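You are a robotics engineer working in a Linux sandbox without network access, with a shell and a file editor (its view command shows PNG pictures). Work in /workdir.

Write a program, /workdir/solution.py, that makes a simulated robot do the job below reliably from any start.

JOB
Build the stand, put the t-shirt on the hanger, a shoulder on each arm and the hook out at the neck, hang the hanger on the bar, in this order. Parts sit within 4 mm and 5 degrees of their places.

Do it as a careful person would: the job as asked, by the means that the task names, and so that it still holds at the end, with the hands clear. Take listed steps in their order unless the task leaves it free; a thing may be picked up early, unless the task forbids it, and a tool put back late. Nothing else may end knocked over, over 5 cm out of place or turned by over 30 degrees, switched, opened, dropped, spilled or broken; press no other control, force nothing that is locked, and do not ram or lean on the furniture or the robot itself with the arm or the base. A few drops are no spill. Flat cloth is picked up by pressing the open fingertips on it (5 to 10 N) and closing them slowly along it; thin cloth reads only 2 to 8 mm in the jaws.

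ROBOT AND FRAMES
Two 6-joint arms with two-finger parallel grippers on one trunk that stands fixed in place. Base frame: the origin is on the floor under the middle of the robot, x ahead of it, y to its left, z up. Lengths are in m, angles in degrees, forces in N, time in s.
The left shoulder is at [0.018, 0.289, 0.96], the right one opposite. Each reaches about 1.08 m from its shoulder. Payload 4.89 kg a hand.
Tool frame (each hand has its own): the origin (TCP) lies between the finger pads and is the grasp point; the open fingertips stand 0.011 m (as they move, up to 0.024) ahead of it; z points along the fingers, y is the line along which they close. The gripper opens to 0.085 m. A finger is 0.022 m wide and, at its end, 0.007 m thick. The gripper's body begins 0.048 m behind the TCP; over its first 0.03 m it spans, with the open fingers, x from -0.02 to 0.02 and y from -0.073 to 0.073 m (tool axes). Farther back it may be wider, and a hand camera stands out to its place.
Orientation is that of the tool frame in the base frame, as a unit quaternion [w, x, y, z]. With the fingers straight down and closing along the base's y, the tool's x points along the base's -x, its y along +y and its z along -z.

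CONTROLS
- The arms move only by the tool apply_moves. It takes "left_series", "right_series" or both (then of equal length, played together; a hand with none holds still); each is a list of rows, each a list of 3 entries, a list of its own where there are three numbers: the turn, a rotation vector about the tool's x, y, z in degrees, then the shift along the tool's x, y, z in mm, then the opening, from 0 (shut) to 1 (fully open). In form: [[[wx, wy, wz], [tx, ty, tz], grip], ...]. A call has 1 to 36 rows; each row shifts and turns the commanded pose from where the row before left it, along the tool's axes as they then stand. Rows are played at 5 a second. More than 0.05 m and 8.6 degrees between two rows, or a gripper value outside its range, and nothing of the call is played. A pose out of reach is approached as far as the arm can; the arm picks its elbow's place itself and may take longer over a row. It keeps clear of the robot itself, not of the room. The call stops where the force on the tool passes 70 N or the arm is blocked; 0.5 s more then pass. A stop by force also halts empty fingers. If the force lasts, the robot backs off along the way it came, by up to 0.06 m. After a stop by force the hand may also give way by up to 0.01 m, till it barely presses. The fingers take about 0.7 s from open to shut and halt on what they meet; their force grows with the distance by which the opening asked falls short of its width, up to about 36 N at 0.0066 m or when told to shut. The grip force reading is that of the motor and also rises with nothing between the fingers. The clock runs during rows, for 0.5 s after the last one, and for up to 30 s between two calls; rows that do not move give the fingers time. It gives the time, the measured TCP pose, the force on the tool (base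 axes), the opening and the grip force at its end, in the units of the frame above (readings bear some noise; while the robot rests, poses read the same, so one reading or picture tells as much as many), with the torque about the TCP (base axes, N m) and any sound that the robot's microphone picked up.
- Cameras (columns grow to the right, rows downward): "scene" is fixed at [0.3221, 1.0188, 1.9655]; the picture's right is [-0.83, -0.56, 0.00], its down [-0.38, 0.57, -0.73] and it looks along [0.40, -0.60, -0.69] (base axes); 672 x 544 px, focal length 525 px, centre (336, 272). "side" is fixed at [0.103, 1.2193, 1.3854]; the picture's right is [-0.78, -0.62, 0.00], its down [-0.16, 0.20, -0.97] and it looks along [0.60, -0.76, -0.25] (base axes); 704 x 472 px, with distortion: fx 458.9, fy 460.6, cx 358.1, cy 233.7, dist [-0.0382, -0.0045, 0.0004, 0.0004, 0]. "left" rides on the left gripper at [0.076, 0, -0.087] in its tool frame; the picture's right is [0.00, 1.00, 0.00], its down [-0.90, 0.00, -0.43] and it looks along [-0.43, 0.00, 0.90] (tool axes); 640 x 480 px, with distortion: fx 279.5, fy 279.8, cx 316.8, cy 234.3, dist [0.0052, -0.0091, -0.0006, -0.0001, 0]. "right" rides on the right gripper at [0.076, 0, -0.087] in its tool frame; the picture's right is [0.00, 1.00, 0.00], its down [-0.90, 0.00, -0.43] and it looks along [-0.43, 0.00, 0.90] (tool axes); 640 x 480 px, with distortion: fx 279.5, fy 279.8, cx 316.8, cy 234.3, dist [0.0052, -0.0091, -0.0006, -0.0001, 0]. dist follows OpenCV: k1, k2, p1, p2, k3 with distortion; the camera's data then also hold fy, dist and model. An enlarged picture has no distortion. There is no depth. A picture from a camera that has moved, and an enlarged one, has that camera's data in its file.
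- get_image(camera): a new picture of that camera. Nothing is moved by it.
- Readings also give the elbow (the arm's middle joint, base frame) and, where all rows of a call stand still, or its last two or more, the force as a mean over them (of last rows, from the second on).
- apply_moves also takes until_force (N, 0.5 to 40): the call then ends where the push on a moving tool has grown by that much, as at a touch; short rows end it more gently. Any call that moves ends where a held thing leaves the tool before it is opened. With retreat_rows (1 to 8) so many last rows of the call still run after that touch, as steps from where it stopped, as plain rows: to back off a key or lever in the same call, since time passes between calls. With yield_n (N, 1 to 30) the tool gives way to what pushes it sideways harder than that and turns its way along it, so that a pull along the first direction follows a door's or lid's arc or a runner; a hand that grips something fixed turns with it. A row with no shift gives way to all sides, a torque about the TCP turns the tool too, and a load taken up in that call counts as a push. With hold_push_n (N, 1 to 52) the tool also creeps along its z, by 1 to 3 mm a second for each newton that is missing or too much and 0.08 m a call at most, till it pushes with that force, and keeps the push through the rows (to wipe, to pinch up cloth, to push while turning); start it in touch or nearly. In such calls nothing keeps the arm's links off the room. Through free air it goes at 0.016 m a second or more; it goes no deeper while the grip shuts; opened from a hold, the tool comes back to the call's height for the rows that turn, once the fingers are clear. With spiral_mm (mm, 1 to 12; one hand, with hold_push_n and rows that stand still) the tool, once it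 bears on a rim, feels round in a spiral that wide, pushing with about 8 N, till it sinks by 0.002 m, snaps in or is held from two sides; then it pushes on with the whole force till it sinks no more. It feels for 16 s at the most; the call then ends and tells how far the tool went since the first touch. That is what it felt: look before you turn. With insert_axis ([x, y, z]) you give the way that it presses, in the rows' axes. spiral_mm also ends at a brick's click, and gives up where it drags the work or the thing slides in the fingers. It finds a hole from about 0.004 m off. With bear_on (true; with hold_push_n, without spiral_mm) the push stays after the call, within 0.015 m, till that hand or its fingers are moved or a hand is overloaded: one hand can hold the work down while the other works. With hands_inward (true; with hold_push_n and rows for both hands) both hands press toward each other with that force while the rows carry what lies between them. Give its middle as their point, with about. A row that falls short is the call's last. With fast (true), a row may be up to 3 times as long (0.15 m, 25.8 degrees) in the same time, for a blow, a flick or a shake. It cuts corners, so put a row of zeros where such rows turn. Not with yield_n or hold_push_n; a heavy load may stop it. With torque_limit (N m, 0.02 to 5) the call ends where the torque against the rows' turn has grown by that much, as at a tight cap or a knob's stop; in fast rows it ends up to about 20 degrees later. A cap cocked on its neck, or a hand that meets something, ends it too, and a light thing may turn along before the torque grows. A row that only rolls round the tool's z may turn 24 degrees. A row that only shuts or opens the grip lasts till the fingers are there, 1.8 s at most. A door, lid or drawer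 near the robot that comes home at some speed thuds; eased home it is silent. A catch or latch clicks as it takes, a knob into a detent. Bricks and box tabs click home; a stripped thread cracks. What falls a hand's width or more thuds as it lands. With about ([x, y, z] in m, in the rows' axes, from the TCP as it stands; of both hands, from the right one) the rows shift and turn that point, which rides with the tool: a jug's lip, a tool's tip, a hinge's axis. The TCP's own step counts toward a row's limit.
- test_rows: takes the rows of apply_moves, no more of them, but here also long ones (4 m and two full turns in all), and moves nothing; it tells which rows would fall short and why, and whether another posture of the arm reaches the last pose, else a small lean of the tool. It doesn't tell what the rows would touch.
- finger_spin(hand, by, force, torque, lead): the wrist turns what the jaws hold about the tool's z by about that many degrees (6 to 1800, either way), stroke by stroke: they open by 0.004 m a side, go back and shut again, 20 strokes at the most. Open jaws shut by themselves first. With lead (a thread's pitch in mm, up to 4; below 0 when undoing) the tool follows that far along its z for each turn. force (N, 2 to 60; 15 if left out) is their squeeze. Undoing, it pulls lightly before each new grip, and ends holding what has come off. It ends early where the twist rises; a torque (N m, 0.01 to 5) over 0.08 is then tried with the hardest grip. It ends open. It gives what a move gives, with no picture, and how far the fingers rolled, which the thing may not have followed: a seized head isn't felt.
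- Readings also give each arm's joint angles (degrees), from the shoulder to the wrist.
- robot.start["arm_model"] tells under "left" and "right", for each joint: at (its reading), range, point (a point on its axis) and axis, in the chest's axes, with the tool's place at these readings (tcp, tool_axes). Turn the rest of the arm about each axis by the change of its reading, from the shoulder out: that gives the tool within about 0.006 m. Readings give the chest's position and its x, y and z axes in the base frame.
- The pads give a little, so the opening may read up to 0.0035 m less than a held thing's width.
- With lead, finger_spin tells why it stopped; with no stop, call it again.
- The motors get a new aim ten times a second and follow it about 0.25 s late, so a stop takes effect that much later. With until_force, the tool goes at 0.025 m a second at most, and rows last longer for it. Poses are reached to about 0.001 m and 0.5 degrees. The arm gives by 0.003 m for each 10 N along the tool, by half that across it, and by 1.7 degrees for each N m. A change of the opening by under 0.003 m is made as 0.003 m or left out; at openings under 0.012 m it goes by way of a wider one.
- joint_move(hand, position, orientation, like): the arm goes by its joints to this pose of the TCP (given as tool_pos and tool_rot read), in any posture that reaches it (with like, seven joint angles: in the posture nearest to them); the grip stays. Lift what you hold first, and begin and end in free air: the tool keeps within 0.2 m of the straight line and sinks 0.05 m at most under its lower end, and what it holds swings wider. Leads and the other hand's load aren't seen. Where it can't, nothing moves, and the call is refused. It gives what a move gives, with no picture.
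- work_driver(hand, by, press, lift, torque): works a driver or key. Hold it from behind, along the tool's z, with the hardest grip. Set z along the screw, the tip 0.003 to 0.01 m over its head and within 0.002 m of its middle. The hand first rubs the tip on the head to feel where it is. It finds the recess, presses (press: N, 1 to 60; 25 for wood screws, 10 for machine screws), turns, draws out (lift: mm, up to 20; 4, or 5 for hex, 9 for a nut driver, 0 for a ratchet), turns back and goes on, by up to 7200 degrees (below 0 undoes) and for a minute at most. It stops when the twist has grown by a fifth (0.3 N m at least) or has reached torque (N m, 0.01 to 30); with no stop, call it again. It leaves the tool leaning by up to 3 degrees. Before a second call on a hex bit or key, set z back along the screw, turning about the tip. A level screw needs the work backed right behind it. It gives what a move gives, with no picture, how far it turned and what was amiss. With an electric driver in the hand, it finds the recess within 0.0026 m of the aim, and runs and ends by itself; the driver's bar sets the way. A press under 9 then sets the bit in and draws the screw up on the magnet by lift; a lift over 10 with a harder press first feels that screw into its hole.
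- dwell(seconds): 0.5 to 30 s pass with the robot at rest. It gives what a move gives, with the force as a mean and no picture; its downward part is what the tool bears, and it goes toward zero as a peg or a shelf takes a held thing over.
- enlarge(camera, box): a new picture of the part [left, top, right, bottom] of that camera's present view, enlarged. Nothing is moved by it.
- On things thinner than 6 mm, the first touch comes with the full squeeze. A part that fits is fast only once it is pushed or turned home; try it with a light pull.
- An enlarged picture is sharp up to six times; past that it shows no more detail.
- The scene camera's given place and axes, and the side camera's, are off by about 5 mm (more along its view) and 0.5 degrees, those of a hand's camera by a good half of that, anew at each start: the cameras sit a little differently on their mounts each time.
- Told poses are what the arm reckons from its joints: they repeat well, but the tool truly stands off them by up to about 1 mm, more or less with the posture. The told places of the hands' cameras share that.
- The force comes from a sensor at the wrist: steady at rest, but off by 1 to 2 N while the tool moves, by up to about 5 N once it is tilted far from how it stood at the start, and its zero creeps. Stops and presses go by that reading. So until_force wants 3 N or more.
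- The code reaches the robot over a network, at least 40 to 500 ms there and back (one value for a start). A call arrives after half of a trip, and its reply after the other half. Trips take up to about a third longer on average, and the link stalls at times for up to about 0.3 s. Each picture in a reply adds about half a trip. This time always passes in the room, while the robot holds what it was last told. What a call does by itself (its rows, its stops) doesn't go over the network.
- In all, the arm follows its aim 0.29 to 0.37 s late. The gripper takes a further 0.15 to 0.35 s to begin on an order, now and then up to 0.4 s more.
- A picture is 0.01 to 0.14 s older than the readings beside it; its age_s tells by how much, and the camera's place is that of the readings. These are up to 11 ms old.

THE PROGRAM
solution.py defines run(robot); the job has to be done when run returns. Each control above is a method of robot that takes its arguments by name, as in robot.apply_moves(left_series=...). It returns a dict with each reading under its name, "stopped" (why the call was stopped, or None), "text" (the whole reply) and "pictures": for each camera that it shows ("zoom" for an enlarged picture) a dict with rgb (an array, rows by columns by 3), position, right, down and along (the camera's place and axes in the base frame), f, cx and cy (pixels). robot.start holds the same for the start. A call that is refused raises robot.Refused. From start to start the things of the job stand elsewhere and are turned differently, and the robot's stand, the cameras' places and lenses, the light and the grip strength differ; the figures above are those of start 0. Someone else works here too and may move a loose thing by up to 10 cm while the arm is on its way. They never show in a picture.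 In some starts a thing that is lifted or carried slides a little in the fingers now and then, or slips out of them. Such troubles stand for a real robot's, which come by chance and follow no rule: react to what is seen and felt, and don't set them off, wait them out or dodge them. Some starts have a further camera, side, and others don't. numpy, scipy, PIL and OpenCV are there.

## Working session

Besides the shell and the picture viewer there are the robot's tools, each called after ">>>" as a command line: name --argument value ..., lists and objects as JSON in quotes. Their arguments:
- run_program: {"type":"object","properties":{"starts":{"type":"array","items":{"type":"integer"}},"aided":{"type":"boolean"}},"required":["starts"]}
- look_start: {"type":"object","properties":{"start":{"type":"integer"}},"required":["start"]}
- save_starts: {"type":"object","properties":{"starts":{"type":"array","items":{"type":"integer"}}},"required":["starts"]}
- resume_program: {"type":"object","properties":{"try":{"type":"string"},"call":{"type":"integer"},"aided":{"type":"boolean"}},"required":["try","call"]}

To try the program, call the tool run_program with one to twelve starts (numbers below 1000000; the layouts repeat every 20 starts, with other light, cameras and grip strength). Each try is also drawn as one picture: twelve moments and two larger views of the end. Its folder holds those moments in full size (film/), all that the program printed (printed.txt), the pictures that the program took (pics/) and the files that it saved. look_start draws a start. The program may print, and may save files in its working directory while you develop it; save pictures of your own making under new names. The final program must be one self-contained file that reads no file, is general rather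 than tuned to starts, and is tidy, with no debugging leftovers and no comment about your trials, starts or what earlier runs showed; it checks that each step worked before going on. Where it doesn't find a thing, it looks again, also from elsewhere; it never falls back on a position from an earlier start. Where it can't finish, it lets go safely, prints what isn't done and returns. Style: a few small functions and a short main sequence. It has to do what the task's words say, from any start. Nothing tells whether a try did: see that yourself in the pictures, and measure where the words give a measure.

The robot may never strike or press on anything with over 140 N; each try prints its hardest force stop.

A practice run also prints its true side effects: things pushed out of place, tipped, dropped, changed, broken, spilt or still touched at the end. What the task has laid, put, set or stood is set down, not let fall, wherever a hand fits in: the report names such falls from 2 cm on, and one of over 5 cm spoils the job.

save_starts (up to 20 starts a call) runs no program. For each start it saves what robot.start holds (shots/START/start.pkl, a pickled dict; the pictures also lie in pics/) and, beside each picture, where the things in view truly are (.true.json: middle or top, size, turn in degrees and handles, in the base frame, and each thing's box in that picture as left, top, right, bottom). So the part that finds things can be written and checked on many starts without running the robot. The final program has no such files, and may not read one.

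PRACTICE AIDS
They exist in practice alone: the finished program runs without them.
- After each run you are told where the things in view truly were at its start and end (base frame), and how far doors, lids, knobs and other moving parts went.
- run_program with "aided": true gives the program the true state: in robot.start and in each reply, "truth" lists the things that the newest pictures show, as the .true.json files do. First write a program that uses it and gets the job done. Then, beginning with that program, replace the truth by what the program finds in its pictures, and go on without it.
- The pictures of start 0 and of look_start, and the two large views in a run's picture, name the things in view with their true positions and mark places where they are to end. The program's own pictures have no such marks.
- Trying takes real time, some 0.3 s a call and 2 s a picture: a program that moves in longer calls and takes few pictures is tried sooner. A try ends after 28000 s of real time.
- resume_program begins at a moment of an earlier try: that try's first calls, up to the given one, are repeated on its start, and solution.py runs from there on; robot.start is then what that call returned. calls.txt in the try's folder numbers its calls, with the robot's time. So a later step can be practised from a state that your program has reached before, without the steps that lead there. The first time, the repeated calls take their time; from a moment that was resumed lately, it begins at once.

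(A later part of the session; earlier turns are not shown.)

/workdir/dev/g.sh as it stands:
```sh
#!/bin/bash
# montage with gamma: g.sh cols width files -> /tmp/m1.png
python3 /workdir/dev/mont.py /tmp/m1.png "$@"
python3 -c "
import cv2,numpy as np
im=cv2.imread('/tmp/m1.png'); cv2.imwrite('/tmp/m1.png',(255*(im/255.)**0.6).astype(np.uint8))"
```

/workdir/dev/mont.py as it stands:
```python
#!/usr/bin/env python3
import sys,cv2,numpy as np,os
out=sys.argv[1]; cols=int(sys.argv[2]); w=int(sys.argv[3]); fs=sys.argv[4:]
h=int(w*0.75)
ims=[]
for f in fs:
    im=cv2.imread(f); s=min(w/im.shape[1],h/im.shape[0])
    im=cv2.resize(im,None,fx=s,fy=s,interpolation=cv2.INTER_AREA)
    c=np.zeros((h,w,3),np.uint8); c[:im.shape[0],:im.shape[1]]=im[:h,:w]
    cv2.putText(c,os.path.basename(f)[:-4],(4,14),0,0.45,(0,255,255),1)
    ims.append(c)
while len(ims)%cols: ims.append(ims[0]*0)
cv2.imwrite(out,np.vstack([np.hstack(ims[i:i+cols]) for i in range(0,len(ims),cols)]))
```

```bash
cd /workdir && cat src/f_see.py src/g_find.py
```

```text
# ---------------------------------------------------------------- reading pictures

WOOD = np.array([1.0, 0.637, 0.44], np.float32)
JOINER_TOP = [rod(0.075, 0.076, 0.0125)]  # seen from above, a joiner's wall mirrors the table


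def balanced(pic):
    """The picture with the light's colour and strength taken out, judged by the table's wood."""
    rgb = cv2.GaussianBlur(pic['rgb'].astype(np.float32), (0, 0), 0.7)
    some = rgb[::4, ::4].reshape(-1, 3)
    some = some[(some[:, 0] > 1.35 * some[:, 1]) & (some[:, 1] > 1.25 * some[:, 2]) & (some[:, 0] > 40)]
    return rgb * WOOD / (np.median(some, 0) if len(some) > 200 else 130 * WOOD)


def colours(rgb):
    r, g, b = np.moveaxis(rgb, -1, 0)
    grey, purple = (g > 0.86 * r) & (b > 0.86 * g), (g < 0.86 * r) & (b > 0.96 * g)
    cloth = purple & (g < 0.68 * r) & (r < 0.95)
    black = (r < 0.42) & ~cloth | (r < 0.6) & grey
    return {'table': (b < 0.96 * g) & (g < 0.86 * r) & ~black, 'black': black, 'grey': grey & (g > 0.4),
            'white': grey & (g > 0.72), 'pink': purple & ~cloth & (r > 0.7), 'cloth': cloth, 'purple': purple,
            'rack': (g > 0.76 * r) & (g < 0.86 * r) & (b < 0.77 * g) & (r > 0.8)}


def sample(image, pixels):
    flat = pixels.reshape(-1, 2).astype(np.float32)
    flat = np.resize(flat, (-(-len(flat) // 1000), 1000, 2))
    values = cv2.remap(image, flat[..., 0], flat[..., 1], cv2.INTER_LINEAR)
    return values.reshape((-1,) + image.shape[2:])[:pixels.size // 2].reshape(pixels.shape[:-1] + image.shape[2:])


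class TopView:
    """Pictures redrawn as a map of a level plane: for each colour, the share of them that show it."""

    def __init__(self, pics, centre, half, pixel):
        self.pixel, self.eye = pixel, pics[0]['position']
        self.corner = np.array(centre) - [half[0], half[1], 0]
        grid = self.point(np.stack(np.meshgrid(np.arange(2 * half[1] / pixel), np.arange(2 * half[0] / pixel)), -1))
        self.seen, sums = 0, {}
        for pic in pics:
            pixels = project(pic, grid)
            clear = sample(pic['clear'], pixels) > 0.99
            self.seen = self.seen + clear
            for name, mask in colours(sample(balanced(pic), pixels)).items():
                sums[name] = sums.get(name, 0) + (mask & clear)
        self.share = {name: (s / np.maximum(self.seen, 1)).astype(np.float32) for name, s in sums.items()}

    def point(self, pixels):
        return self.corner + self.pixel * (np.asarray(pixels)[..., 1:] * X + np.asarray(pixels)[..., :1] * Y)

    def pixels(self, points):
        """Where the first picture's camera sees points on the map."""
        rays_ = points - self.eye
        hits = self.eye + rays_ * (self.corner[2] - self.eye[2]) / rays_[..., 2:]
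        return (hits - self.corner)[..., 1::-1] / self.pixel

    def figure(self, colour, strokes, yaws):
        """For each place, the best match of a flat figure of strokes (from, to, width) and its yaw."""
        reach = int(max(np.linalg.norm(end) for s in strokes for end in s[:2]) / self.pixel + 0.04 / self.pixel)
        best, best_yaw = np.zeros((2,) + self.seen.shape)
        for yaw in yaws:
            inner, gap, outer = np.zeros((3, 2 * reach + 1, 2 * reach + 1), np.float32)
            for a, b, width in strokes:
                ends = np.round((np.array([a, b]) @ turn(Z, yaw)[1::-1, :2].T / self.pixel + reach) * 16).astype(int).tolist()
                for canvas, more in ((inner, 0), (gap, 0.012), (outer, 0.028)):
                    cv2.line(canvas, *ends, 1, max(1, round((width + more) / self.pixel)), shift=4)
            kernel = inner / inner.sum() - (outer - gap) / (outer - gap).sum()
            score = cv2.filter2D(self.share[colour], -1, kernel, borderType=cv2.BORDER_CONSTANT)
            best_yaw[score > best] = yaw
            best = np.maximum(best, score)
        return best, best_yaw

    def peak(self, scores, yaws):
        _, top, _, at = cv2.minMaxLoc(scores)
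        return top, frame(self.point(at), turn(Z, yaws[at[::-1]]))

    def strip(self, colour, T, length, width):
        """A colour's share on a millimetre grid along the x axis of T."""
        grid = np.stack(np.meshgrid(np.arange(-width / 2, width / 2 + 5e-4, 0.001), np.arange(-length / 2, length / 2 + 5e-4, 0.001), 0), -1)
        return sample(self.share[colour], (placed(T, grid[:, :, 0, [1, 0, 2]]) - self.corner)[..., 1::-1] / self.pixel)


def rods(view):
    """The tubes and the bar that a map at the rack's height shows."""
    scores, yaws = view.figure('grey', [((-0.16, 0), (0.16, 0), 0.008)], range(-90, 90, 2))
    places = view.point(np.stack(np.meshgrid(*map(np.arange, scores.shape[::-1])), -1))
    found = []
    while (peak := view.peak(scores, yaws))[0] > 0.72:
        score, T = peak
        local = np.abs((places - T[:3, 3]) @ T[:3, :3])
        scores[(local[..., 0] < 0.3) & (local[..., 1] < 0.025)] = 0
        strip = view.strip('grey', T, 0.6, 0.028)
        runs, _ = ndimage.label(ndimage.uniform_filter1d(strip.sum(1), 7) > 5)
        along = np.flatnonzero(runs == np.bincount(runs[200:400]).argmax())
        slope, side = np.polyfit(along - along.mean(), strip[along] @ np.arange(-14, 15) / (strip[along].sum(1) + 1e-3), 1)
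        T = T @ frame([along.mean() / 1000 - 0.3, side / 1000, 0], turn(Z, np.degrees(slope)))
        if view.strip('rack', T, 0.3, 0.05).mean() < 0.01:
            T[:3, 3] += (T[:3, 3] - view.eye) * (T[2, 3] - TABLE - 0.008) / (view.eye[2] - T[2, 3])
        if 315 < len(along) < 355:
            found.append(Part('tube', T @ frame(-0.1675 * X, turn(Y, 90)), score))
        elif 355 <= len(along) < 440:
            found.append(Part('bar', shifted(T, -0.008 * Z), score))
    return found


def matched(view, blob, corner, solids, T):
    """Shifts a part until its outline has the blob's centre; returns their overlap and the pose."""
    rings = [np.vstack([end + r * spokes(b - a, 14) for end in (a, b)]) for a, b, r in solids]
    middle = (solids[0][0] + solids[0][1]) / 2
    centre = np.array(ndimage.center_of_mass(blob))[::-1]
    T = shifted(T, (view.point(centre + corner) - view.point(view.pixels(placed(T, middle)))) * [1, 1, 0])
    for _ in range(3):
        drawn = np.zeros(blob.shape, np.uint8)
        for ring in rings:
            cv2.fillConvexPoly(drawn, cv2.convexHull(np.round((view.pixels(placed(T, ring)) - corner) * 16).astype(np.int32)), 1, shift=4)
        m = cv2.moments(drawn)
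        if not m['m00']:
            return 0.0, T
        off = (centre - [m['m10'] / m['m00'], m['m01'] / m['m00']]) * view.pixel
        T = shifted(T, np.r_[off[::-1], 0] * (view.eye[2] - placed(T, middle)[2]) / (view.eye[2] - view.corner[2]))
    return (blob & (drawn > 0)).sum() / (blob | (drawn > 0)).sum(), T


def small_parts(view):
    """The small parts that a one-picture map shows."""
    found = []
    for colour in sorted(set(COLOUR.values())):
        grain = np.ones((max(2, round(0.002 / view.pixel)) | 1,) * 2, np.uint8)
        mask = cv2.morphologyEx(view.share[colour], cv2.MORPH_CLOSE, grain) > 0
        labels, _ = ndimage.label(mask)
        for k, box in enumerate(ndimage.find_objects(labels), 1):
            box = tuple(slice(max(s.start - int(0.015 / view.pixel), 0), s.stop + int(0.015 / view.pixel)) for s in box)
            blob = ndimage.binary_fill_holes(labels[box] == k)
            rim = ndimage.binary_dilation(blob, iterations=int(0.005 / view.pixel)) & ~blob
            if not 3e-4 < blob.sum() * view.pixel ** 2 < 4e-3 or view.seen[box][rim].mean() < 0.95 or view.share['table'][box][rim].mean() < 0.4:
                continue

            def attempt(kind, rest, yaw):
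                T = frame(view.point([box[1].start, box[0].start]) * [1, 1, 0] + TABLE * Z, turn(Z, yaw)) @ rest
                shapes = [SOLIDS[kind]] + ([JOINER_TOP] if kind == 'joiner' and rest[2, 2] > 0.9 else [])
                return *max((matched(view, blob, [box[1].start, box[0].start], shape, T) for shape in shapes), key=lambda m: m[0]), kind, rest, yaw

            tries = [attempt(kind, rest, yaw) for kind in COLOUR if COLOUR[kind] == colour for rest in RESTS[kind]
                     for yaw in range(0, 360, 20 if kind == 'hook' or rest[2, 2] < 0.9 else 360)]
            tries = sorted(tries, key=lambda t: -t[0])[:4]
            for step in (7, 3, 1):
                tries = [max([t] + [attempt(*t[2:4], t[4] + s) for s in (-step, step)], key=lambda t: t[0]) for t in tries]
            overlap, T, kind = max(tries, key=lambda t: t[0] + 0.03 * (t[3] is RESTS[t[2]][0]))[:3]
            if overlap > 0.62:
                found.append(Part(kind, T, overlap))
    return found


def outline(eye, T, rims):
    """Points on the edges that cylinders' sides and second ends show to a camera, and the edges' directions there."""
    points, directions = [], []
    for a, b, r in rims:
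        a, b = placed(T, [a, b])
        axis, length = unit(b - a), np.linalg.norm(b - a)
        out = spokes(axis, 36)
        shown = ((out @ (eye - b) > 0) & (length > 0.001) | (axis @ (eye - b) > 0)) & (r > 0.003)
        line = np.linspace(a, b, min(int(length / 0.002), 10))
        side = r * unit(np.cross(axis, eye - a))
        points += [b + r * out[shown], line + side, line - side]
        directions += [np.cross(axis, out[shown]), np.tile(axis, (2 * len(line), 1))]
    return np.vstack(points), np.vstack(directions)


def edge_scores(pic, pixels, along, blur):
    """For rows of outline points, the share that lie on an edge of their own direction."""
    image = cv2.GaussianBlur(np.sqrt(pic['rgb'].astype(np.float32) + 4), (0, 0), blur)
    du, dv = (sample(cv2.Sobel(image, -1, *d) * blur / 8, pixels) for d in ((1, 0), (0, 1)))
    across, askew = (np.linalg.norm(du * a[:, None] + dv * b[:, None], axis=-1) for a, b in ((along[:, 1], -along[:, 0]), along.T))
    edge = np.maximum(across - 1.5 * askew, 0)
    return (edge / (edge + 0.08)).mean(-1)


def lattice(counts, steps):
    return np.stack(np.meshgrid(*(np.arange(-n, n + 1) * s for n, s in zip(counts, steps)), indexing='ij'), -1)


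def edge_fit(pic, T, solids, shifts, turns=(), trust=0.01):
    """Moves a model within +-shifts and +-turns (rotation vectors) till it lies on the picture's edges.

    Returns the share of its outline that found an edge, and the pose."""
    ranges = np.array([np.r_[s, 0, 0, 0] for s in shifts] + [np.r_[0, 0, 0, np.radians(t)] for t in turns])
    points, directions = outline(pic['position'], T, solids)
    along = project(pic, points + 0.001 * directions) - project(pic, points)
    along /= np.linalg.norm(along, axis=1, keepdims=True)

    def seen(tries):
        motions = tries.reshape(-1, len(ranges)) @ ranges
        return project(pic, (points - T[:3, 3]) @ Rotation.from_rotvec(-motions[:, 3:]).as_matrix() + T[:3, 3] + motions[:, None, :3])

    def rate(tries):
        away = (tries[..., :len(shifts)] ** 2).sum(-1)
        return edge_scores(pic, seen(tries), along, max(0.6 * step, 1.5)).reshape(away.shape) - trust * away / (away + 0.1)

    moves = seen(np.eye(len(ranges)) / 10) - project(pic, points)
    spans = 10 * np.abs(moves[..., 0] * along[:, 1] - moves[..., 1] * along[:, 0]).max(1)
    spans = np.clip(spans, 0.1, 600)
    step = next(s for s in np.arange(3, 999, 0.5) if np.prod(2 * (spans // s) + 1) < 9000)
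    tries = lattice(spans // step, step / spans)
    scores = rate(tries)
    peaks = scores == ndimage.maximum_filter(scores, 3)
    best = tries[peaks][np.argsort(-scores[peaks])[:8]]
    while step > 0.4:
        step *= 0.7
        tries = best[:, None] + lattice([1] * len(spans), np.minimum(step / spans, 0.5)).reshape(-1, len(spans))
        scores = rate(tries)
        best = tries[np.arange(len(best)), scores.argmax(1)]
    motion = best[scores.max(1).argmax()] @ ranges
    return scores.max(), frame(T[:3, 3] + motion[:3], Rotation.from_rotvec(motion[3:]).as_matrix() @ T[:3, :3])


# ---------------------------------------------------------------- finding things

SOCKET_TOP, RACK_HEIGHT, HANGER_HEIGHT = 0.782, 0.746, 0.7425
LONG = ('tube', 'bar')
BASE_FIGURE = [((-0.2, 0), (0.2, 0), 0.036), ((-0.2, -0.11), (-0.2, 0.11), 0.036), ((0.2, -0.11), (0.2, 0.11), 0.036)]
PAD_EDGE = np.array([(-10.5, 42.6, -25), (-10.5, 42.6, 9.5), (10.5, 42.6, 9.5), (10.5, 50, 9.5), (10.5, 50, -28), (10.5, 42.6, -28)]) / 1000
OPEN_PADS = [rod(a, b, 0) for line in (PAD_EDGE, PAD_EDGE * [1, -1, 1]) for a, b in zip(line, line[1:])]


def look_at(rig, hand, target, size, views):
    """Goes to the first of the views (arguments of `sighting`) that is reached and unobstructed; takes a picture."""
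    room = Room(rig, hand, gap=None if rig.held[hand] else SPAN)
    blockers = np.vstack([room.arm, room.things])

    def rate(T):
        if slack(q := joints_for(hand, T)) < 0:
            return 0
        eye = placed(T, LENS)
        sight = chain(eye, target + 0.06 * unit(eye - target), 0.003)
        return min(room.ease(T), room.clearances(q)[1:3].min() / 0.05, distances(sight, blockers).min() / 0.01)

    T = choose((sighting(target, *view) for view in views), rate, f'the {hand} camera has no view of {target.round(2)}')
    travel(rig, hand, T, None if rig.held[hand] else 1)
    return zoom_on(rig, hand, target, size)


def from_above(hand, target, distance):
    return [(distance, outward(hand, target) + yaw, lean, 0, off)
            for lean, off in ((0, 5), (12, 5), (25, 10), (38, 10), (50, 15)) for yaw in (0, 30, -30, 60, -60)]


def overview(rig, shift):
    pics = []
    park(rig, 'right')
    for hand in HANDS:
        for y in (0.12, 0.42) * (not rig.held[hand]):
            travel(rig, hand, tool(np.array([0.66, SIDE[hand] * y, 1.1]) + shift), 1)
            pics.append(rig.picture(hand))
        park(rig, hand)
    return pics


def distinct(parts):
    kept = []
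    for part in sorted(parts, key=lambda p: -p.score):
        if all(np.linalg.norm(part.middle - other.middle) > 0.03 for other in kept):
            kept.append(part)
    return kept


def is_eye(part, others):
    """Whether what looks like a joiner is one of the bar's dark eyes."""
    eyes = [placed(other.pose, x * X) for other in others if other.kind == 'bar' for x in (-0.2, 0.2)]
    return part.kind == 'joiner' and any(np.linalg.norm((part.middle - eye)[:2]) < 0.06 for eye in eyes)


def raise_post(rig, hand, top):
    foot = rig.sockets[hand]
    rig.fixed[hand] = chain([*foot[:2], TABLE], [*foot[:2], top], 0.016 + 0.02 * (top - SOCKET_TOP))


def note_base(rig, view):
    score, T = view.peak(*view.figure('white', BASE_FIGURE, range(20, 162, 2)))
    if score < 0.45:
        raise Failed('the base is not in sight')
    rig.fixed['base'] = carried(T, np.vstack([chain([*a, -0.012], [*b, -0.012], 0.017) for a, b, _ in BASE_FIGURE]))
    for hand in HANDS:
        socket = placed(T, [0.2 * SIDE[hand], 0, SOCKET_TOP - T[2, 3]])
        if hand not in rig.sockets or np.linalg.norm(socket - rig.sockets[hand]) > 0.015:
            rig.sockets[hand] = socket
        raise_post(rig, hand, rig.fixed[hand][-1, 2] if hand in rig.fixed else SOCKET_TOP)


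def note_hanger(rig, view):
    strokes = [((a[0], -a[2] - 0.03), (b[0], -b[2] - 0.03), 0.004) for a, b, _ in SOLIDS['hanger']]
    score, T = view.peak(*view.figure('pink', strokes, range(0, 360, 3)))
    if score > 0.12:
        rig.loose.append(Part('hanger', T @ frame(-0.03 * Y, turn(X, 90)), score))


def survey(rig, attempt=0):
    """Looks over the table, from elsewhere at each attempt, and notes what lies where."""
    pics = overview(rig, ([0, 0, 0], [-0.08, -0.1, 0.03], [0.02, 0.1, -0.03])[attempt % 3])
    view = TopView(pics, [0.8, 0, 0.732], (0.45, 0.9), 0.003)
    note_base(rig, view)
    heap = view.point(9 * np.argwhere(ndimage.minimum_filter(view.share['cloth'], 21)[::9, ::9] > 0.6)[:, ::-1])
    rig.fixed['shirt'] = np.column_stack([heap, np.full(len(heap), 0.04)])
    small = [part for pic in pics for part in small_parts(TopView([pic], [*pic['position'][:2], 0.735] + 0.1 * X, (0.3, 0.36), 0.0012))]
    long = [part for pic in pics for part in rods(TopView([pic], [*pic['position'][:2], RACK_HEIGHT] + 0.2 * X, (0.45, 0.45), 0.003))]
    rig.loose = distinct(long + [part for part in small if not is_eye(part, long)])
    note_hanger(rig, TopView(pics, [0.9, 0, HANGER_HEIGHT], (0.4, 0.9), 0.003))
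    behind = max([rig.sockets['right'][0] + 0.13] + [part.balls()[:, 0].max() for part in long])
    rig.fixed['sheet'] = np.vstack([chain([behind + x, -0.8, z], [behind + x, 0, z], 0.06, 17) for x, z in ((0.085, 0.77), (0.13, 0.86), (0.18, 0.95))])


def parts_round(rig, pic, spot, reach):
    found = []
    for part in small_parts(TopView([pic], [*spot[:2], 0.735], (reach, reach), reach / 200)):
        if part.kind == 'joiner' and part.pose[2, 2] > 0.9:
            score, pose = edge_fit(pic, part.pose, [rod(0.06, 0.076, 0.0125)], [0.012 * X, 0.012 * Y])
            part = Part('joiner', pose, score - 0.06)
        if part.score > 0.66 and not is_eye(part, rig.loose):
            found.append(part)
    return found


def inspect(rig, hand, part):
    """Looks at a loose part from close by and notes what lies there now; returns the parts of its kind."""
    spot = part.middle
    if part.kind in LONG:
        yaw = wrap(yaw_of(part.pose[:3, 2 if part.kind == 'tube' else 0]), 180)
        views = [(0.36, yaw, lean, roll, 12) for lean in (0, 10, 20, 30) for roll in (90, -90)]
        found = rods(TopView([look_at(rig, hand, spot, 0.9, views)], [*spot[:2], RACK_HEIGHT], (0.33, 0.33), 0.002))
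    else:
        across = sorted((wrap(yaw_of(part.pose[:3, 0]) + side - outward(hand, spot)) for side in (90, -90)), key=abs)
        views = [(0.22, outward(hand, spot) + yaw, 35, yaw, 5) for yaw in across if part.kind == 'hook']
        found = parts_round(rig, look_at(rig, hand, spot, 0.18, views + from_above(hand, spot, 0.22)), spot, 0.1)
        if all(p.kind != part.kind for p in found):
            found = parts_round(rig, rig.picture(hand), spot, 0.18)
    rig.loose = found + [p for p in rig.loose if p is not part and
                         all(np.linalg.norm(p.middle - q.middle) > (0.09 if p.kind in LONG and q.kind in LONG else 0.04) for q in found)]
    return [p for p in found if p.kind == part.kind]


def calibrate(rig, hand):
    """Finds how the hand's camera sits on its mount, from where it sees the open fingertips."""
    rig.jaws(hand, 1, 1)
    T = rig.pose(hand)
    _, seen = edge_fit(zoom_on(rig, hand, T[:3, 3], 0.16), T, OPEN_PADS, 0.011 * T[:3, :3].T, trust=0)
    rig.mounts[hand] += (T - seen)[:3, 3] @ T[:3, :3]


def crossing(pics, points):
    """The point nearest to the lines of sight from each picture's camera through its point."""
    across = [np.eye(3) - np.outer(d, d) for d in (unit(p - pic['position']) for pic, p in zip(pics, points))]
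    return np.linalg.solve(sum(across), sum(a @ p for a, p in zip(across, points)))


def locate(pics, T, solids, play, name):
    """Fits a round thing, within +-play of T, in one or two pictures; returns the pose on which they agree."""
    sights = [unit(T[:3, 3] - pic['position']) for pic in pics]
    first = edge_fit(pics[0], T, solids, np.diag(play), [5 * sights[0]], 0.12)[1]
    if len(pics) == 1:
        score, found = edge_fit(pics[0], first, solids, [*0.002 * spokes(sights[0], 4)[:2], 0.006 * sights[0]], [2 * sights[0]])
    else:
        ray = first[:3, 3] - pics[0]['position']
        ray /= np.linalg.norm(ray / play)
        T = frame(first[:3, 3] + ray * (ray / play @ ((T - first)[:3, 3] / play)), T[:3, :3])
        second = edge_fit(pics[1], T, solids, [1.2 * ray, 0.003 * unit(np.cross(*sights))], [5 * sights[1]], 0.12)[1]
        T = frame(crossing(pics, [first[:3, 3], second[:3, 3]]), T[:3, :3])
        scores, fine = zip(*(edge_fit(pic, T, solids, 0.004 * spokes(sight, 4)[:2], [5 * sight]) for pic, sight in zip(pics, sights)))
        sideways = np.array([unit(np.cross(sight, T[:3, 2])) for sight in sights])
        lean = np.linalg.solve(sideways.T @ sideways + 0.6 * np.eye(3), sum(s * (s @ P[:3, 2]) for s, P in zip(sideways, fine)))
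        score = min(scores)
        found = frame(crossing(pics, [P[:3, 3] for P in fine]), Rotation.from_rotvec(np.cross(T[:3, 2], lean)).as_matrix() @ T[:3, :3])
    if score < 0.42:
        raise Failed(f'the {name} is not seen where it should be')
    return found
```

```bash
cd /workdir && for n in 11 18; do echo "--- $n"; cut -c11-300 runs/026_start$n/log.txt | grep -v cal; done; cd runs; ../dev/g.sh 3 640 026_start11/{p_scene,q_scene,z_left}.png 026_start18/{p_scene,q_scene,z_left}.png
```

```text
--- 11
t=0.0] {'slide': 0.04, 'height': 0.045, 'nose': 0.022, 'settle': 0} 
t=19.4]    stop None ['heard: thud, thud'] 
t=27.9]    stop None ['heard: thud, thud'] 
t=37.1]    stop None ['heard: thud'] 
t=44.7]    stop None ['heard: thud, thud'] 
t=51.6]    stop stopped in row 14 (right hand): the force on the tool passed its limit at 70 N (the readings are from after th [] 
t=58.6]    stop None ['heard: thud, thud'] 
t=67.0]    stop None ['heard: thud'] 
t=69.9]    stop None ['heard: thud'] 
t=76.2]    stop None ['heard: thud, thud'] 
t=84.4]    stop None ['heard: thud, thud'] 
t=113.6] sleeve err [2,0,-0] 
t=136.2] neck az -82 at [46,3,-315] lip [-8,8,3] 1.12 1.14
t=138.8] b gaps 0.0021 0.0224 F [-3.7 -0.7 -0.4] neckR [1,-2,39] sl ['14,85,-86', '34,127,-267', '-59,66,-238', '20,91,294'] 
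t=143.1] d gaps 0.0021 0.0018 F [-3.3 -0.5  0. ] neckR [-33,-3,8] sl ['-31,70,-55', '-24,115,-237', '-103,43,-209', '-33,75,325'] 
t=157.8] mouth gaps 0.0511 0.0018 F [0.  0.5 0.3] neckR [-17,-1,30] sl ['206,278,-68', '226,63,-68', '219,-61,-62', '99,318,-64'] 
t=177.8] pick left hanger 1.00 err [2,0,1] y-98 t90 gap 0.0063 #3:84
t=177.8] measured [1.8,-0.0,-2.6] [-0.      4.0825  0.    ] lean 6 #4:78
t=188.0] e gaps 0.0063 0.0018 F [-0.5  0.4  0.6] neckR [-17,-0,31] tcp [-222,47,-161] FL [-0.1474 -0.0003  0.4881] TL [0.0347 0.01   0.0412] hanger [-1,-1,3] tilt 87 dyaw -0 neckH [-239,39,-132] sl ['-385,-15,-319', '-458,-17,72'] 
t=191.1] f gaps 0.0063 0.0018 F [-0.5  0.1  0.5] neckR [-18,5,30] tcp [-83,37,-127] FL [-0.2539  0.2038  0.7169] TL [0.0797 0.0107 0.0461] hanger [-0,-2,2] tilt 87 dyaw 0 neckH [-104,30,-99] sl ['-180,-26,-301', '-348,-27,60'] 
t=194.2] h gaps 0.0063 0.0018 F [-0.8  0.5  0.3] neckR [-20,9,30] tcp [60,38,-124] FL [0.9894 0.4901 0.8549] TL [ 0.1752 -0.0204 -0.0425] hanger [-1,-2,3] tilt 87 dyaw -0 neckH [29,35,-105] sl ['108,-20,-277', '-241,-23,-63'] 
t=198.4] i gaps 0.0063 0.0018 F [-7.1 14.7  2.5] neckR [-28,18,32] tcp [153,-5,-142] FL [ 11.3067  -1.3424 -10.7544] TL [-0.0498 -0.1896  0.1102] hanger [-1,-2,3] tilt 85 dyaw -3 neckH [112,-2,-121] sl ['117,-77,-270', '-177,-44,-89'] 
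t=201.1] j gaps 0.0063 0.0046 F [-15.1  41.1   2.1] neckR [-17,35,20] tcp [186,-8,-121] FL [ 35.2292  -3.4317 -24.4712] TL [ 0.1421 -0.4694  0.2106] hanger [1,-3,3] tilt 84 dyaw -4 neckH [143,-6,-116] sl ['117,-89,-270', '-165,-7,-111'] 
t=203.8] k gaps 0.0066 0.0021 F [-11.6  48.9   1. ] neckR [-3,43,2] tcp [203,-4,-90] FL [ 42.0242  -2.3311 -21.3359] TL [ 0.1439 -0.3318  0.2051] hanger [1,-3,2] tilt 83 dyaw -4 neckH [160,-3,-94] sl ['143,-82,-265', '-139,-7,-113'] 
t=206.1] l gaps 0.0066 0.0018 F [-3.6  4.7 -0.7] neckR [-9,36,7] tcp [174,3,-51] FL [ 5.6794  0.4515 -1.929 ] TL [ 0.0643  0.0118 -0.0287] hanger [1,-2,2] tilt 83 dyaw -3 neckH [138,4,-61] sl ['193,-71,-237', '-138,-1,-118'] 
t=208.9] p gaps 0.0066 0.0018 F [-1.7 -0.9  0.4] neckR [1,0,28] tcp [58,30,-21] FL [-0.562  -0.0015  0.9023] TL [0.0711 0.0002 0.062 ] hanger [0,-3,2] tilt 84 dyaw -2 neckH [40,13,-34] sl ['228,-83,-165', '-151,-0,-126'] 
t=218.0] q gaps 0.0063 0.0168 F [-2.6 -0.4  0.2] neckR [90,-16,222] tcp [-105,-5,104] FL [-0.337  -0.0589 -2.7135] TL [-0.3168  0.0067  0.0385] hanger [1,-4,2] tilt 41 dyaw -3 neckH [72,-20,-57] sl ['-124,-367,-343', '105,-389,-383', '220,-173,-189', '-214,-21,-132'] 
t=225.9] r gaps 0.0063 0.0049 F [-3.3 -0.1  2.7] neckR [60,1,133] tcp [-32,1,46] FL [-0.132  -2.9831 -4.3753] TL [-0.2441  0.0345  0.0679] hanger [1,1,1] tilt 49 dyaw 2 neckH [72,3,-56] sl ['-115,-371,-346', '141,-361,-390', '241,-133,-195', '-214,-31,-131'] 
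t=235.4] measured [0.5,-0.0,-0.5] [-0.     -1.5517 -0.    ] lean -20 #5:68
t=235.4] z gaps 0.0259 0.0049 F [-2.7 -1.2 -1.4] neckR [61,11,115] tcp [-31,-0,47] FL [ 0.0566  1.1913 -1.8104] TL [-0.3253 -0.0805 -0.0792] hanger [-0,-1,1] tilt 2 dyaw 4 neckH [53,12,-52] sl ['-99,-53,-540', '64,11,-581', '237,30,-265', '-229,-27,-141'] 
t=239.4] x gaps 0.0259 0.0049 F [-2.5 -0.5 -1.2] neckR [62,10,110] tcp [-31,-0,47] FL [ 0.4414  1.9601 -1.9833] TL [-0.3824 -0.0433 -0.1627] hanger [-1,-1,0] tilt 1 dyaw 4 neckH [48,11,-51] sl ['-113,-49,-547', '89,23,-586', '236,42,-260', '-233,-18,-147'] 
t=242.8] y gaps 0.0259 0.0049 F [-2.7 -0.7 -1.4] neckR [64,10,106] tcp [-31,-0,47] FL [-0.3183  1.4473 -1.8039] TL [-0.3279 -0.088  -0.0394] hanger [-1,-0,-0] tilt 1 dyaw 4 neckH [44,11,-51] sl ['-125,-56,-550', '92,20,-587', '224,50,-257', '-238,-27,-150'] 
--- 18
t=0.0] {'slide': 0.04, 'height': 0.055, 'lean': 40, 'side': 0.05} 
t=20.1]    stop None ['heard: thud'] 
t=28.6]    stop None ['heard: thud, thud'] 
t=37.5]    stop None ['heard: thud'] 
t=46.3]    stop None ['heard: thud, thud'] 
t=59.3]    stop None ['heard: thud, thud'] 
t=68.0]    stop None ['heard: thud, thud'] 
t=70.5]    stop None ['heard: thud'] 
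t=76.1]    stop None ['heard: thud, thud'] 
t=107.5] sleeve err [-1,-1,-1] 
t=131.3] neck az -91 at [57,2,-317] lip [-11,13,-5] 0.91 1.21
t=133.7] b gaps 0.0015 0.0225 F [-1.8  2.9  0.5] neckR [-1,-0,42] sl ['26,89,-89', '54,125,-270', '-42,87,-243', '29,97,285'] 
t=138.2] d gaps 0.0015 0.0015 F [-2.   3.2  1. ] neckR [-34,-3,8] sl ['-20,74,-59', '-6,119,-241', '-85,57,-216', '-25,86,314'] 
t=152.7] mouth gaps 0.0513 0.0015 F [-0.2  0.1  0.7] neckR [-25,5,30] sl ['227,267,-78', '233,53,-77', '234,-61,-50', '133,302,-71'] 
t=170.1] pick left hanger 1.00 err [-1,-0,1] y-81 t90 gap 0.0063 #3:84
t=170.1] measured [1.0,0.0,-1.1] [-0.     4.228  0.   ] lean 6 #4:80
t=177.5] e gaps 0.0063 0.0015 F [0.  0.  0.5] neckR [-25,5,30] tcp [-216,53,-168] FL [ 0.1213  0.2007 -0.2739] TL [-0.0416 -0.0002 -0.0295] hanger [-0,1,2] tilt 90 dyaw -0 neckH [-231,46,-133] sl ['-404,3,-318', '-459,-18,54'] 
t=180.6] f gaps 0.0063 0.0015 F [-0.3 -0.3  1.5] neckR [-23,9,30] tcp [-83,49,-127] FL [ 0.2624 -0.4973  0.4731] TL [ 0.047  -0.0102 -0.0262] hanger [-1,0,2] tilt 90 dyaw 0 neckH [-103,41,-95] sl ['-203,-1,-302', '-353,-21,45'] 
t=183.6] h gaps 0.0063 0.0015 F [-0.5  0.3  0.8] neckR [-23,10,32] tcp [60,37,-124] FL [0.8826 0.1933 0.6274] TL [ 0.1213 -0.0599 -0.047 ] hanger [-1,0,1] tilt 89 dyaw -0 neckH [25,36,-103] sl ['71,2,-293', '-245,-24,-70'] 
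t=187.6] i gaps 0.0063 0.0021 F [-5.3 12.2  2.5] neckR [-31,19,35] tcp [154,-4,-143] FL [ 9.1718 -1.5256 -8.6476] TL [-0.0062 -0.1799  0.0672] hanger [1,-2,2] tilt 85 dyaw -3 neckH [109,-1,-121] sl ['139,-82,-275', '-173,-46,-84'] 
t=190.3] j gaps 0.0063 0.0021 F [-9.6 35.7  0.4] neckR [-16,45,18] tcp [190,-7,-123] FL [ 28.228   -3.1641 -19.4128] TL [ 0.0934 -0.3794  0.1696] hanger [2,-2,2] tilt 85 dyaw -5 neckH [140,-4,-110] sl ['134,-89,-274', '-165,-10,-107'] 
t=192.9] k gaps 0.0072 0.0021 F [-5.2 46.  -0.7] neckR [-3,43,2] tcp [202,-4,-91] FL [ 38.7712  -2.6693 -19.6966] TL [ 0.0408 -0.5694  0.1682] hanger [4,-3,2] tilt 84 dyaw -6 neckH [159,-2,-94] sl ['147,-86,-266', '-143,-12,-114'] 
t=195.2] l gaps 0.0069 0.0015 F [-1.6  6.5 -1.5] neckR [-8,35,7] tcp [171,0,-49] FL [ 3.4174 -0.7212 -1.7696] TL [-0.005   0.0504 -0.0404] hanger [2,-3,2] tilt 82 dyaw -4 neckH [135,1,-59] sl ['192,-77,-239', '-141,-6,-116'] 
t=198.2] p gaps 0.0069 0.0015 F [-1.4  1.3 -0.9] neckR [-3,9,25] tcp [57,29,-20] FL [-1.6367 -0.1017  0.2022] TL [0.0711 0.08   0.1012] hanger [2,-2,2] tilt 84 dyaw -4 neckH [34,18,-26] sl ['192,-17,-184', '-187,-5,-113'] 
t=207.1] q gaps 0.0069 0.0168 F [-1.6  2.7 -0.4] neckR [74,7,242] tcp [-107,-1,103] FL [ 0.192  -2.3398 -1.8785] TL [-0.2014 -0.0721 -0.1012] hanger [1,-3,2] tilt 44 dyaw -4 neckH [95,4,-50] sl ['-128,-349,-351', '107,-378,-379', '200,-195,-184', '-189,-15,-125'] 
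t=215.2] r gaps 0.0069 0.0048 F [-1.5  3.7  2.8] neckR [45,15,150] tcp [-32,1,47] FL [-0.2456 -5.4356 -2.8502] TL [-0.0196 -0.0389 -0.0002] hanger [2,1,1] tilt 49 dyaw -1 neckH [94,16,-46] sl ['-120,-345,-357', '133,-359,-384', '218,-170,-189', '-188,-19,-126'] 
t=224.4] measured [1.0,0.0,-3.0] [-0.    -4.711 -0.   ] lean -20 #5:64
t=224.4] z gaps 0.0267 0.0048 F [-1.4  2.3 -1.6] neckR [51,8,129] tcp [-29,-1,52] FL [-0.3216 -1.0774 -2.075 ] TL [-0.1588 -0.1086 -0.0563] hanger [-1,-1,3] tilt 4 dyaw 2 neckH [68,8,-48] sl ['-101,-52,-523', '40,5,-570', '218,-35,-282', '-215,-15,-123'] 
t=228.2] x gaps 0.0267 0.0048 F [-1.   2.5 -2.4] neckR [53,10,126] tcp [-29,-1,52] FL [-0.0068 -1.3965 -2.1954] TL [-0.1621 -0.0801 -0.0788] hanger [-0,-1,4] tilt 1 dyaw 2 neckH [63,9,-48] sl ['-95,-43,-527', '56,6,-572', '229,-34,-272', '-214,-13,-126'] 
t=231.4] y gaps 0.0267 0.0048 F [-1.   2.  -2.2] neckR [59,10,120] tcp [-29,-1,52] FL [-0.2087 -1.151  -2.2003] TL [-0.1807 -0.0914 -0.07  ] hanger [-1,-1,4] tilt 1 dyaw 2 neckH [56,10,-51] sl ['-104,-40,-531', '49,8,-575', '240,-19,-267', '-220,-12,-134'] 
```

View /tmp/m1.png

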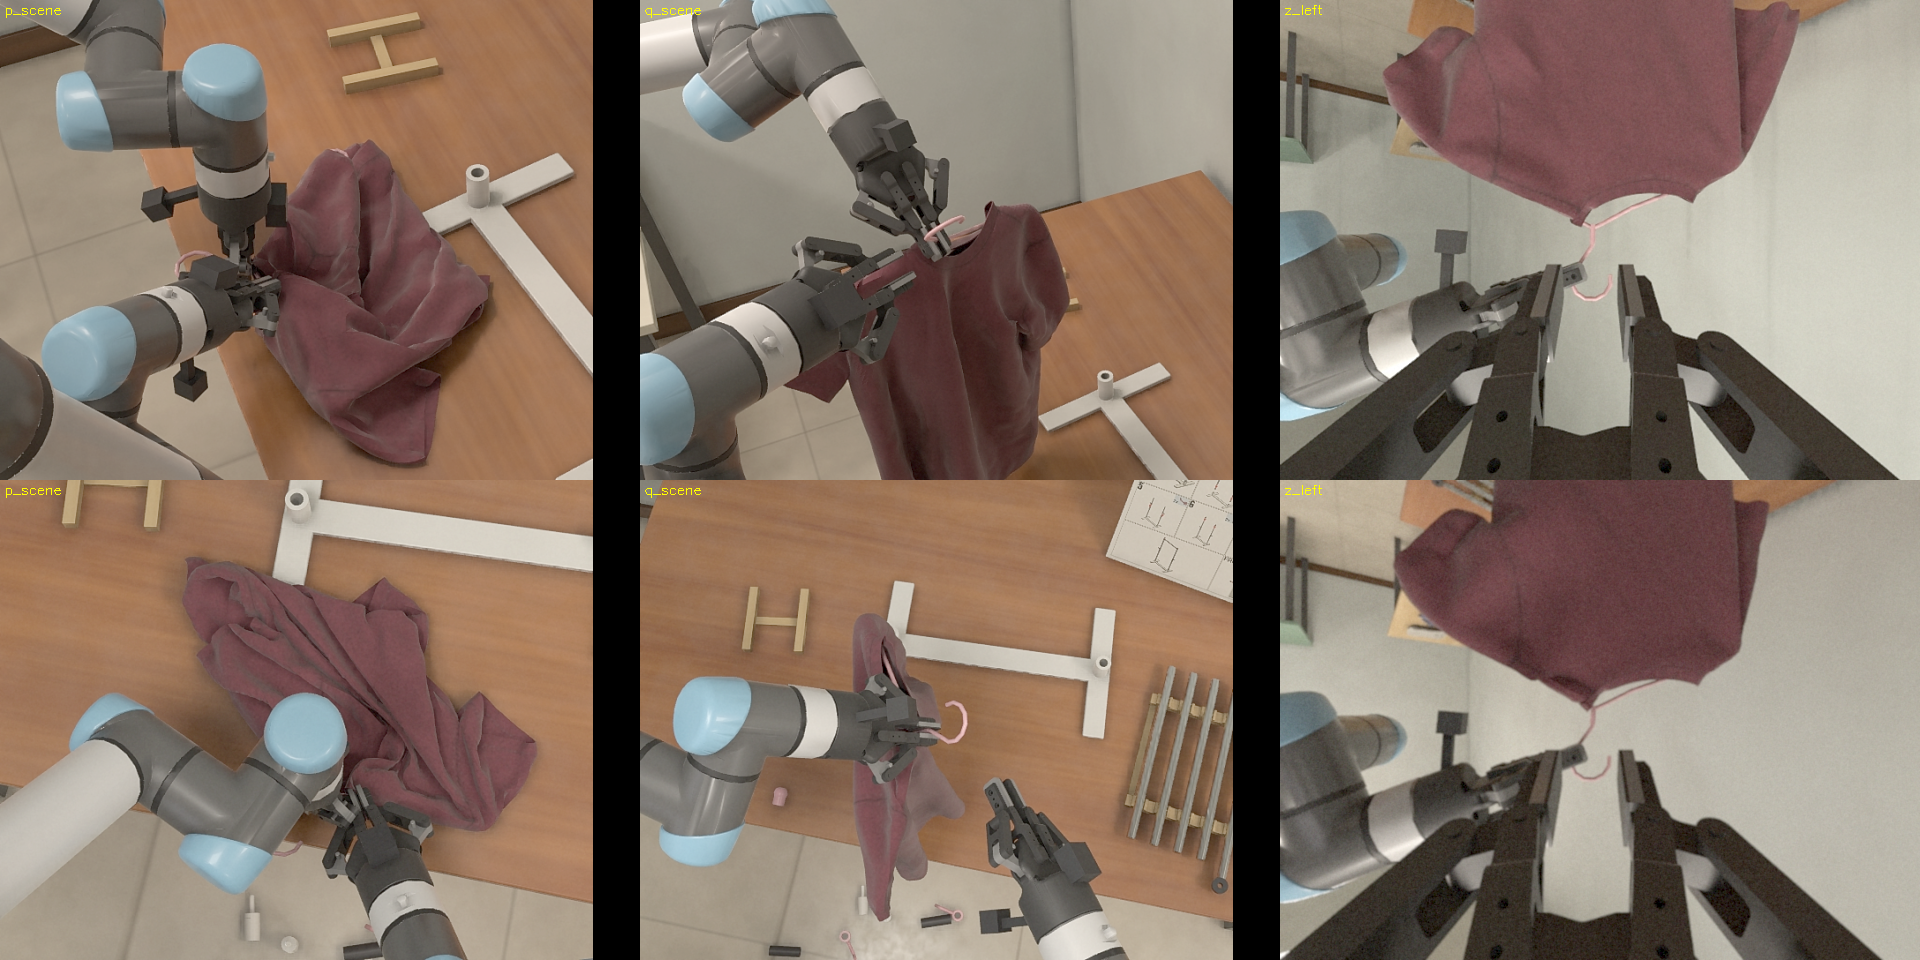

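```bash
cd /workdir && for n in 1 16 5 12 2; do echo "--- $n"; cut -c11-290 runs/026_start$n/log.txt | grep -E '\] (measured|[hijklp] |!!|   stop stopped)' | sed -e 's/ sl \[.*//' ; done
```

```text
--- 1
t=176.6] measured [2.2,-0.0,-2.6] [-0.      2.2623 -0.    ] lean 12 #4:78
t=193.6] h gaps 0.0064 0.0016 F [1.  0.3 1.3] neckR [-20,7,29] tcp [60,37,-125] FL [ 0.0821 -0.5002  0.1817] TL [-0.0874 -0.101   0.0477] hanger [-2,0,2] tilt 89 dyaw 2 neckH [28,35,-108]
t=198.1] i gaps 0.0064 0.002 F [-3.9 14.3  1.7] neckR [-26,14,31] tcp [155,-9,-140] FL [ 10.7152  -1.6251 -11.5807] TL [-0.1046 -0.1582  0.0665] hanger [0,-6,3] tilt 81 dyaw -0 neckH [116,-7,-122]
t=200.8] j gaps 0.0068 0.0029 F [-7.  44.2  2.6] neckR [-14,33,21] tcp [187,-9,-122] FL [ 34.1445  -3.9503 -25.4258] TL [ 0.1875 -0.4398  0.3231] hanger [0,-6,3] tilt 81 dyaw -2 neckH [146,-9,-118]
t=203.6] k gaps 0.0075 0.004 F [-4.7 62.8  3.8] neckR [-4,33,9] tcp [204,1,-90] FL [ 23.1306  -2.2907 -16.3886] TL [-0.0461 -0.6727  0.2553] hanger [2,-6,3] tilt 79 dyaw -4 neckH [171,-0,-99]
t=206.2]    stop stopped in row 7 (left hand): the force on the tool passed its limit at 70 N (the readings are from after the  [] 
t=206.2] !! GAVE UP Failed('the collar does not follow: stopped in row 7 (left hand): the force on the tool passed its limit at 70 N (the readings are from after the stop); the commanded pose is now the measured one') 
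--- 16
t=39.1]    stop stopped in row 10 (left hand): the held thing left the tool; the commanded pose is now the measured one ['heard: thud'] 
t=60.4]    stop stopped in row 10 (left hand): the held thing left the tool; the commanded pose is now the measured one ['heard: thud, thud, thud, thud'] 
t=188.9] measured [2.4,0.0,-3.8] [-0.     5.367 -0.   ] lean 8 #4:72
t=206.1] h gaps 0.0067 0.0016 F [-1.9  0.4 -3.1] neckR [-15,-0,9] tcp [60,36,-150] FL [ 0.3116 -0.398  -0.8686] TL [ 0.0518 -0.1104  0.1083] hanger [-2,-0,3] tilt 89 dyaw -0 neckH [44,42,-145]
t=210.6] i gaps 0.0073 0.0019 F [-4.  14.4 -1.5] neckR [-15,0,12] tcp [151,-6,-143] FL [11.8925 -1.0487 -9.5754] TL [ 0.1051 -0.4878  0.2742] hanger [1,-4,4] tilt 83 dyaw -5 neckH [132,-2,-141]
t=213.3] j gaps 0.0081 0.0051 F [-7.5 22.1  3. ] neckR [-14,6,13] tcp [201,-2,-128] FL [ 13.0682  -3.1923 -14.3924] TL [ 0.0583 -0.9393  0.1533] hanger [3,-4,4] tilt 82 dyaw -7 neckH [183,2,-137]
t=216.4] k gaps 0.0081 0.0049 F [-1.3 34.8  3.2] neckR [-13,12,10] tcp [200,-7,-89] FL [ 29.2522  -1.9037 -14.2908] TL [ 0.1022 -0.3821  0.3434] hanger [2,-5,4] tilt 81 dyaw -7 neckH [189,-3,-105]
t=218.7] l gaps 0.0084 0.0027 F [  4.2 -52.9  -7.8] neckR [-14,11,12] tcp [201,0,-63] FL [-50.441    6.5453  21.6658] TL [-0.192  -0.5941 -0.1576] hanger [3,-5,5] tilt 79 dyaw -10 neckH [189,3,-81]
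t=220.6]    stop stopped in row 3 (left hand): the force on the tool passed its limit at 98 N (the readings are from after the  [] 
t=220.6] !! GAVE UP Failed('the collar does not follow: stopped in row 3 (left hand): the force on the tool passed its limit at 98 N (the readings are from after the stop); the commanded pose is now the measured one') 
--- 5
t=49.8]    stop stopped in row 12 (right hand): the force on the tool passed its limit at 138 N (the readings are from after t [] 
t=184.3] measured [2.3,-0.0,-3.0] [-0.      3.8462  0.    ] lean 6 #4:69
t=203.9] h gaps 0.0065 0.0015 F [0.  1.1 0.7] neckR [-20,5,21] tcp [60,37,-125] FL [ 0.0998 -0.3997 -1.3893] TL [-0.156  -0.0201  0.037 ] hanger [-2,-1,2] tilt 90 dyaw 2 neckH [34,40,-111]
t=209.1] i gaps 0.0067 0.0015 F [-5.2 11.3  2.5] neckR [-24,10,26] tcp [155,-6,-141] FL [ 8.1634 -1.6518 -9.0488] TL [-0.1515 -0.1592  0.1209] hanger [-0,-4,3] tilt 84 dyaw -2 neckH [121,-2,-129]
t=212.0] j gaps 0.0075 0.0035 F [-9.4 11.9  3.5] neckR [-16,23,19] tcp [198,-2,-127] FL [  5.9894  -3.6148 -13.1038] TL [ 0.0226 -0.9079  0.2729] hanger [2,-4,3] tilt 83 dyaw -6 neckH [164,-0,-128]
t=215.6] k gaps 0.0075 0.0015 F [-5.4 26.7  2.1] neckR [-7,27,4] tcp [195,-6,-89] FL [ 25.4189  -2.5077 -12.7814] TL [-0.1099 -0.5306  0.2043] hanger [2,-4,2] tilt 82 dyaw -6 neckH [168,-3,-97]
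t=218.2] l gaps 0.0088 0.0015 F [  6.7 -61.2  -9.9] neckR [-10,27,5] tcp [200,-1,-64] FL [-55.1797   7.1931  23.6147] TL [-0.3741 -0.8113 -0.2163] hanger [3,-4,4] tilt 81 dyaw -10 neckH [172,1,-73]
t=220.2]    stop stopped in row 2 (right hand): the force on the tool passed its limit at 86 N (the readings are from after the [] 
t=220.2] !! GAVE UP Failed('the collar does not follow: stopped in row 2 (right hand): the force on the tool passed its limit at 86 N (the readings are from after the stop); the commanded pose is now the measured one') 
--- 12
t=191.8] measured [1.2,-0.0,-3.2] [-0.      4.9794 -0.    ] lean 18 #4:82
t=210.7] h gaps 0.0067 0.0019 F [-0.2 -1.5  1.1] neckR [-20,9,26] tcp [60,35,-151] FL [ 0.91   -0.4002 -0.7361] TL [ 0.0163 -0.0899  0.016 ] hanger [-2,0,2] tilt 90 dyaw 1 neckH [32,35,-132]
t=215.3] i gaps 0.007 0.0019 F [-4.6 11.7  1.4] neckR [-26,18,30] tcp [154,-7,-139] FL [11.3916 -1.8168 -9.8016] TL [ 0.0862 -0.1901  0.1607] hanger [1,-5,3] tilt 80 dyaw -3 neckH [115,-4,-119]
t=218.1] j gaps 0.0083 0.0048 F [-9.6 23.1  2.5] neckR [-17,37,20] tcp [199,-2,-128] FL [  5.7001  -3.6734 -14.7127] TL [ 0.2105 -0.9401  0.1164] hanger [4,-6,3] tilt 80 dyaw -7 neckH [155,0,-119]
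t=221.3] k gaps 0.0083 0.0016 F [-2.8 18.9 -0.1] neckR [-6,29,4] tcp [206,-7,-94] FL [ 13.8369  -3.118  -10.8715] TL [ 0.056  -0.7513  0.3146] hanger [3,-8,3] tilt 75 dyaw -5 neckH [178,-4,-102]
t=223.9] l gaps 0.007 0.0016 F [ 2.9  1.  -1. ] neckR [-10,22,10] tcp [159,1,-42] FL [ 0.2953 -0.6967  0.2177] TL [0.042  0.0397 0.1023] hanger [1,-8,3] tilt 72 dyaw -4 neckH [137,2,-56]
t=227.2] p gaps 0.007 0.0016 F [ 2.2 -3.3  0.2] neckR [-7,11,27] tcp [56,30,-20] FL [-1.5811  0.0051  0.0002] TL [-0.0123  0.1202  0.0565] hanger [1,-3,2] tilt 82 dyaw -4 neckH [28,20,-26]
t=256.3] measured [0.5,-0.0,1.0] [ 0.     -2.2088 -0.    ] lean -20 #5:66
--- 2
t=165.5] measured [4.6,0.0,-5.4] [-0.      4.8475 -0.    ] lean 28 #4:77
t=181.7] h gaps 0.0075 0.0015 F [-0.6  0.9 -0.5] neckR [-21,11,26] tcp [60,37,-124] FL [-0.198  -0.0011  0.3013] TL [0.0955 0.009  0.1225] hanger [-6,0,2] tilt 89 dyaw 4 neckH [32,38,-103]
t=185.8] i gaps 0.008 0.0015 F [-6.2 16.9  1.4] neckR [-27,18,31] tcp [154,-5,-140] FL [ 12.8453  -1.4516 -10.9576] TL [ 0.1624 -0.139   0.1277] hanger [-2,-6,4] tilt 79 dyaw -1 neckH [114,-3,-119]
t=188.4] j gaps 0.0092 0.0035 F [-12.2  34.7   5.4] neckR [-17,37,20] tcp [196,-6,-127] FL [  8.8681  -1.4802 -16.2128] TL [ 0.3276 -0.8176  0.4077] hanger [0,-7,4] tilt 78 dyaw -6 neckH [152,-4,-119]
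t=191.2] k gaps 0.0088 0.0015 F [-6.2 41.2  5.3] neckR [-6,28,3] tcp [199,-4,-90] FL [ 34.0182  -0.8769 -17.1858] TL [ 0.2587 -0.3243  0.4535] hanger [1,-7,4] tilt 75 dyaw -6 neckH [171,-1,-97]
t=193.5] l gaps 0.0075 0.0015 F [-2.4  5.   5.6] neckR [-12,24,11] tcp [169,1,-47] FL [ 2.5651 -0.1574 -0.0749] TL [0.1748 0.0509 0.1665] hanger [-2,-8,4] tilt 74 dyaw -2 neckH [144,3,-62]
t=196.3] p gaps 0.0067 0.0015 F [-2.1 -9.2  0.6] neckR [-4,11,23] tcp [56,28,-24] FL [-9.7484  1.4747  3.6281] TL [0.1729 0.16   0.3502] hanger [-5,-14,7] tilt 63 dyaw 6 neckH [33,18,-27]
t=222.5] measured [-5.3,-0.0,4.5] [ 0.      0.4864 -0.    ] lean -19 #5:50
```

```bash
cd /workdir/runs; ls 026_start1 026_start1/film | head -70; ../dev/g.sh 3 640 026_start{11,18,1,16,5,12}/j_right.png
```

```text
026_start1:
b_right.json
b_right.png
calls.txt
d_right.json
d_right.png
e_right.json
e_right.png
f_right.json
f_right.png
f_scene.json
f_scene.png
film
film.png
fit001.pkl
fit002.pkl
fit003.pkl
fit004.pkl
h_right.json
h_right.png
h_scene.json
h_scene.png
heap0.json
heap0.png
heap1.json
heap1.png
j_right.json
j_right.png
log.txt
mouth_left.json
mouth_left.png
neck131.json
neck131.png
neck133.json
neck133.png
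pics
printed.txt
solution.py

026_start1/film:
00_0s.png
01_14s.png
02_34s.png
03_47s.png
04_59s.png
05_80s.png
06_93s.png
07_114s.png
08_131s.png
09_150s.png
10_186s.png
11_206s.png
```

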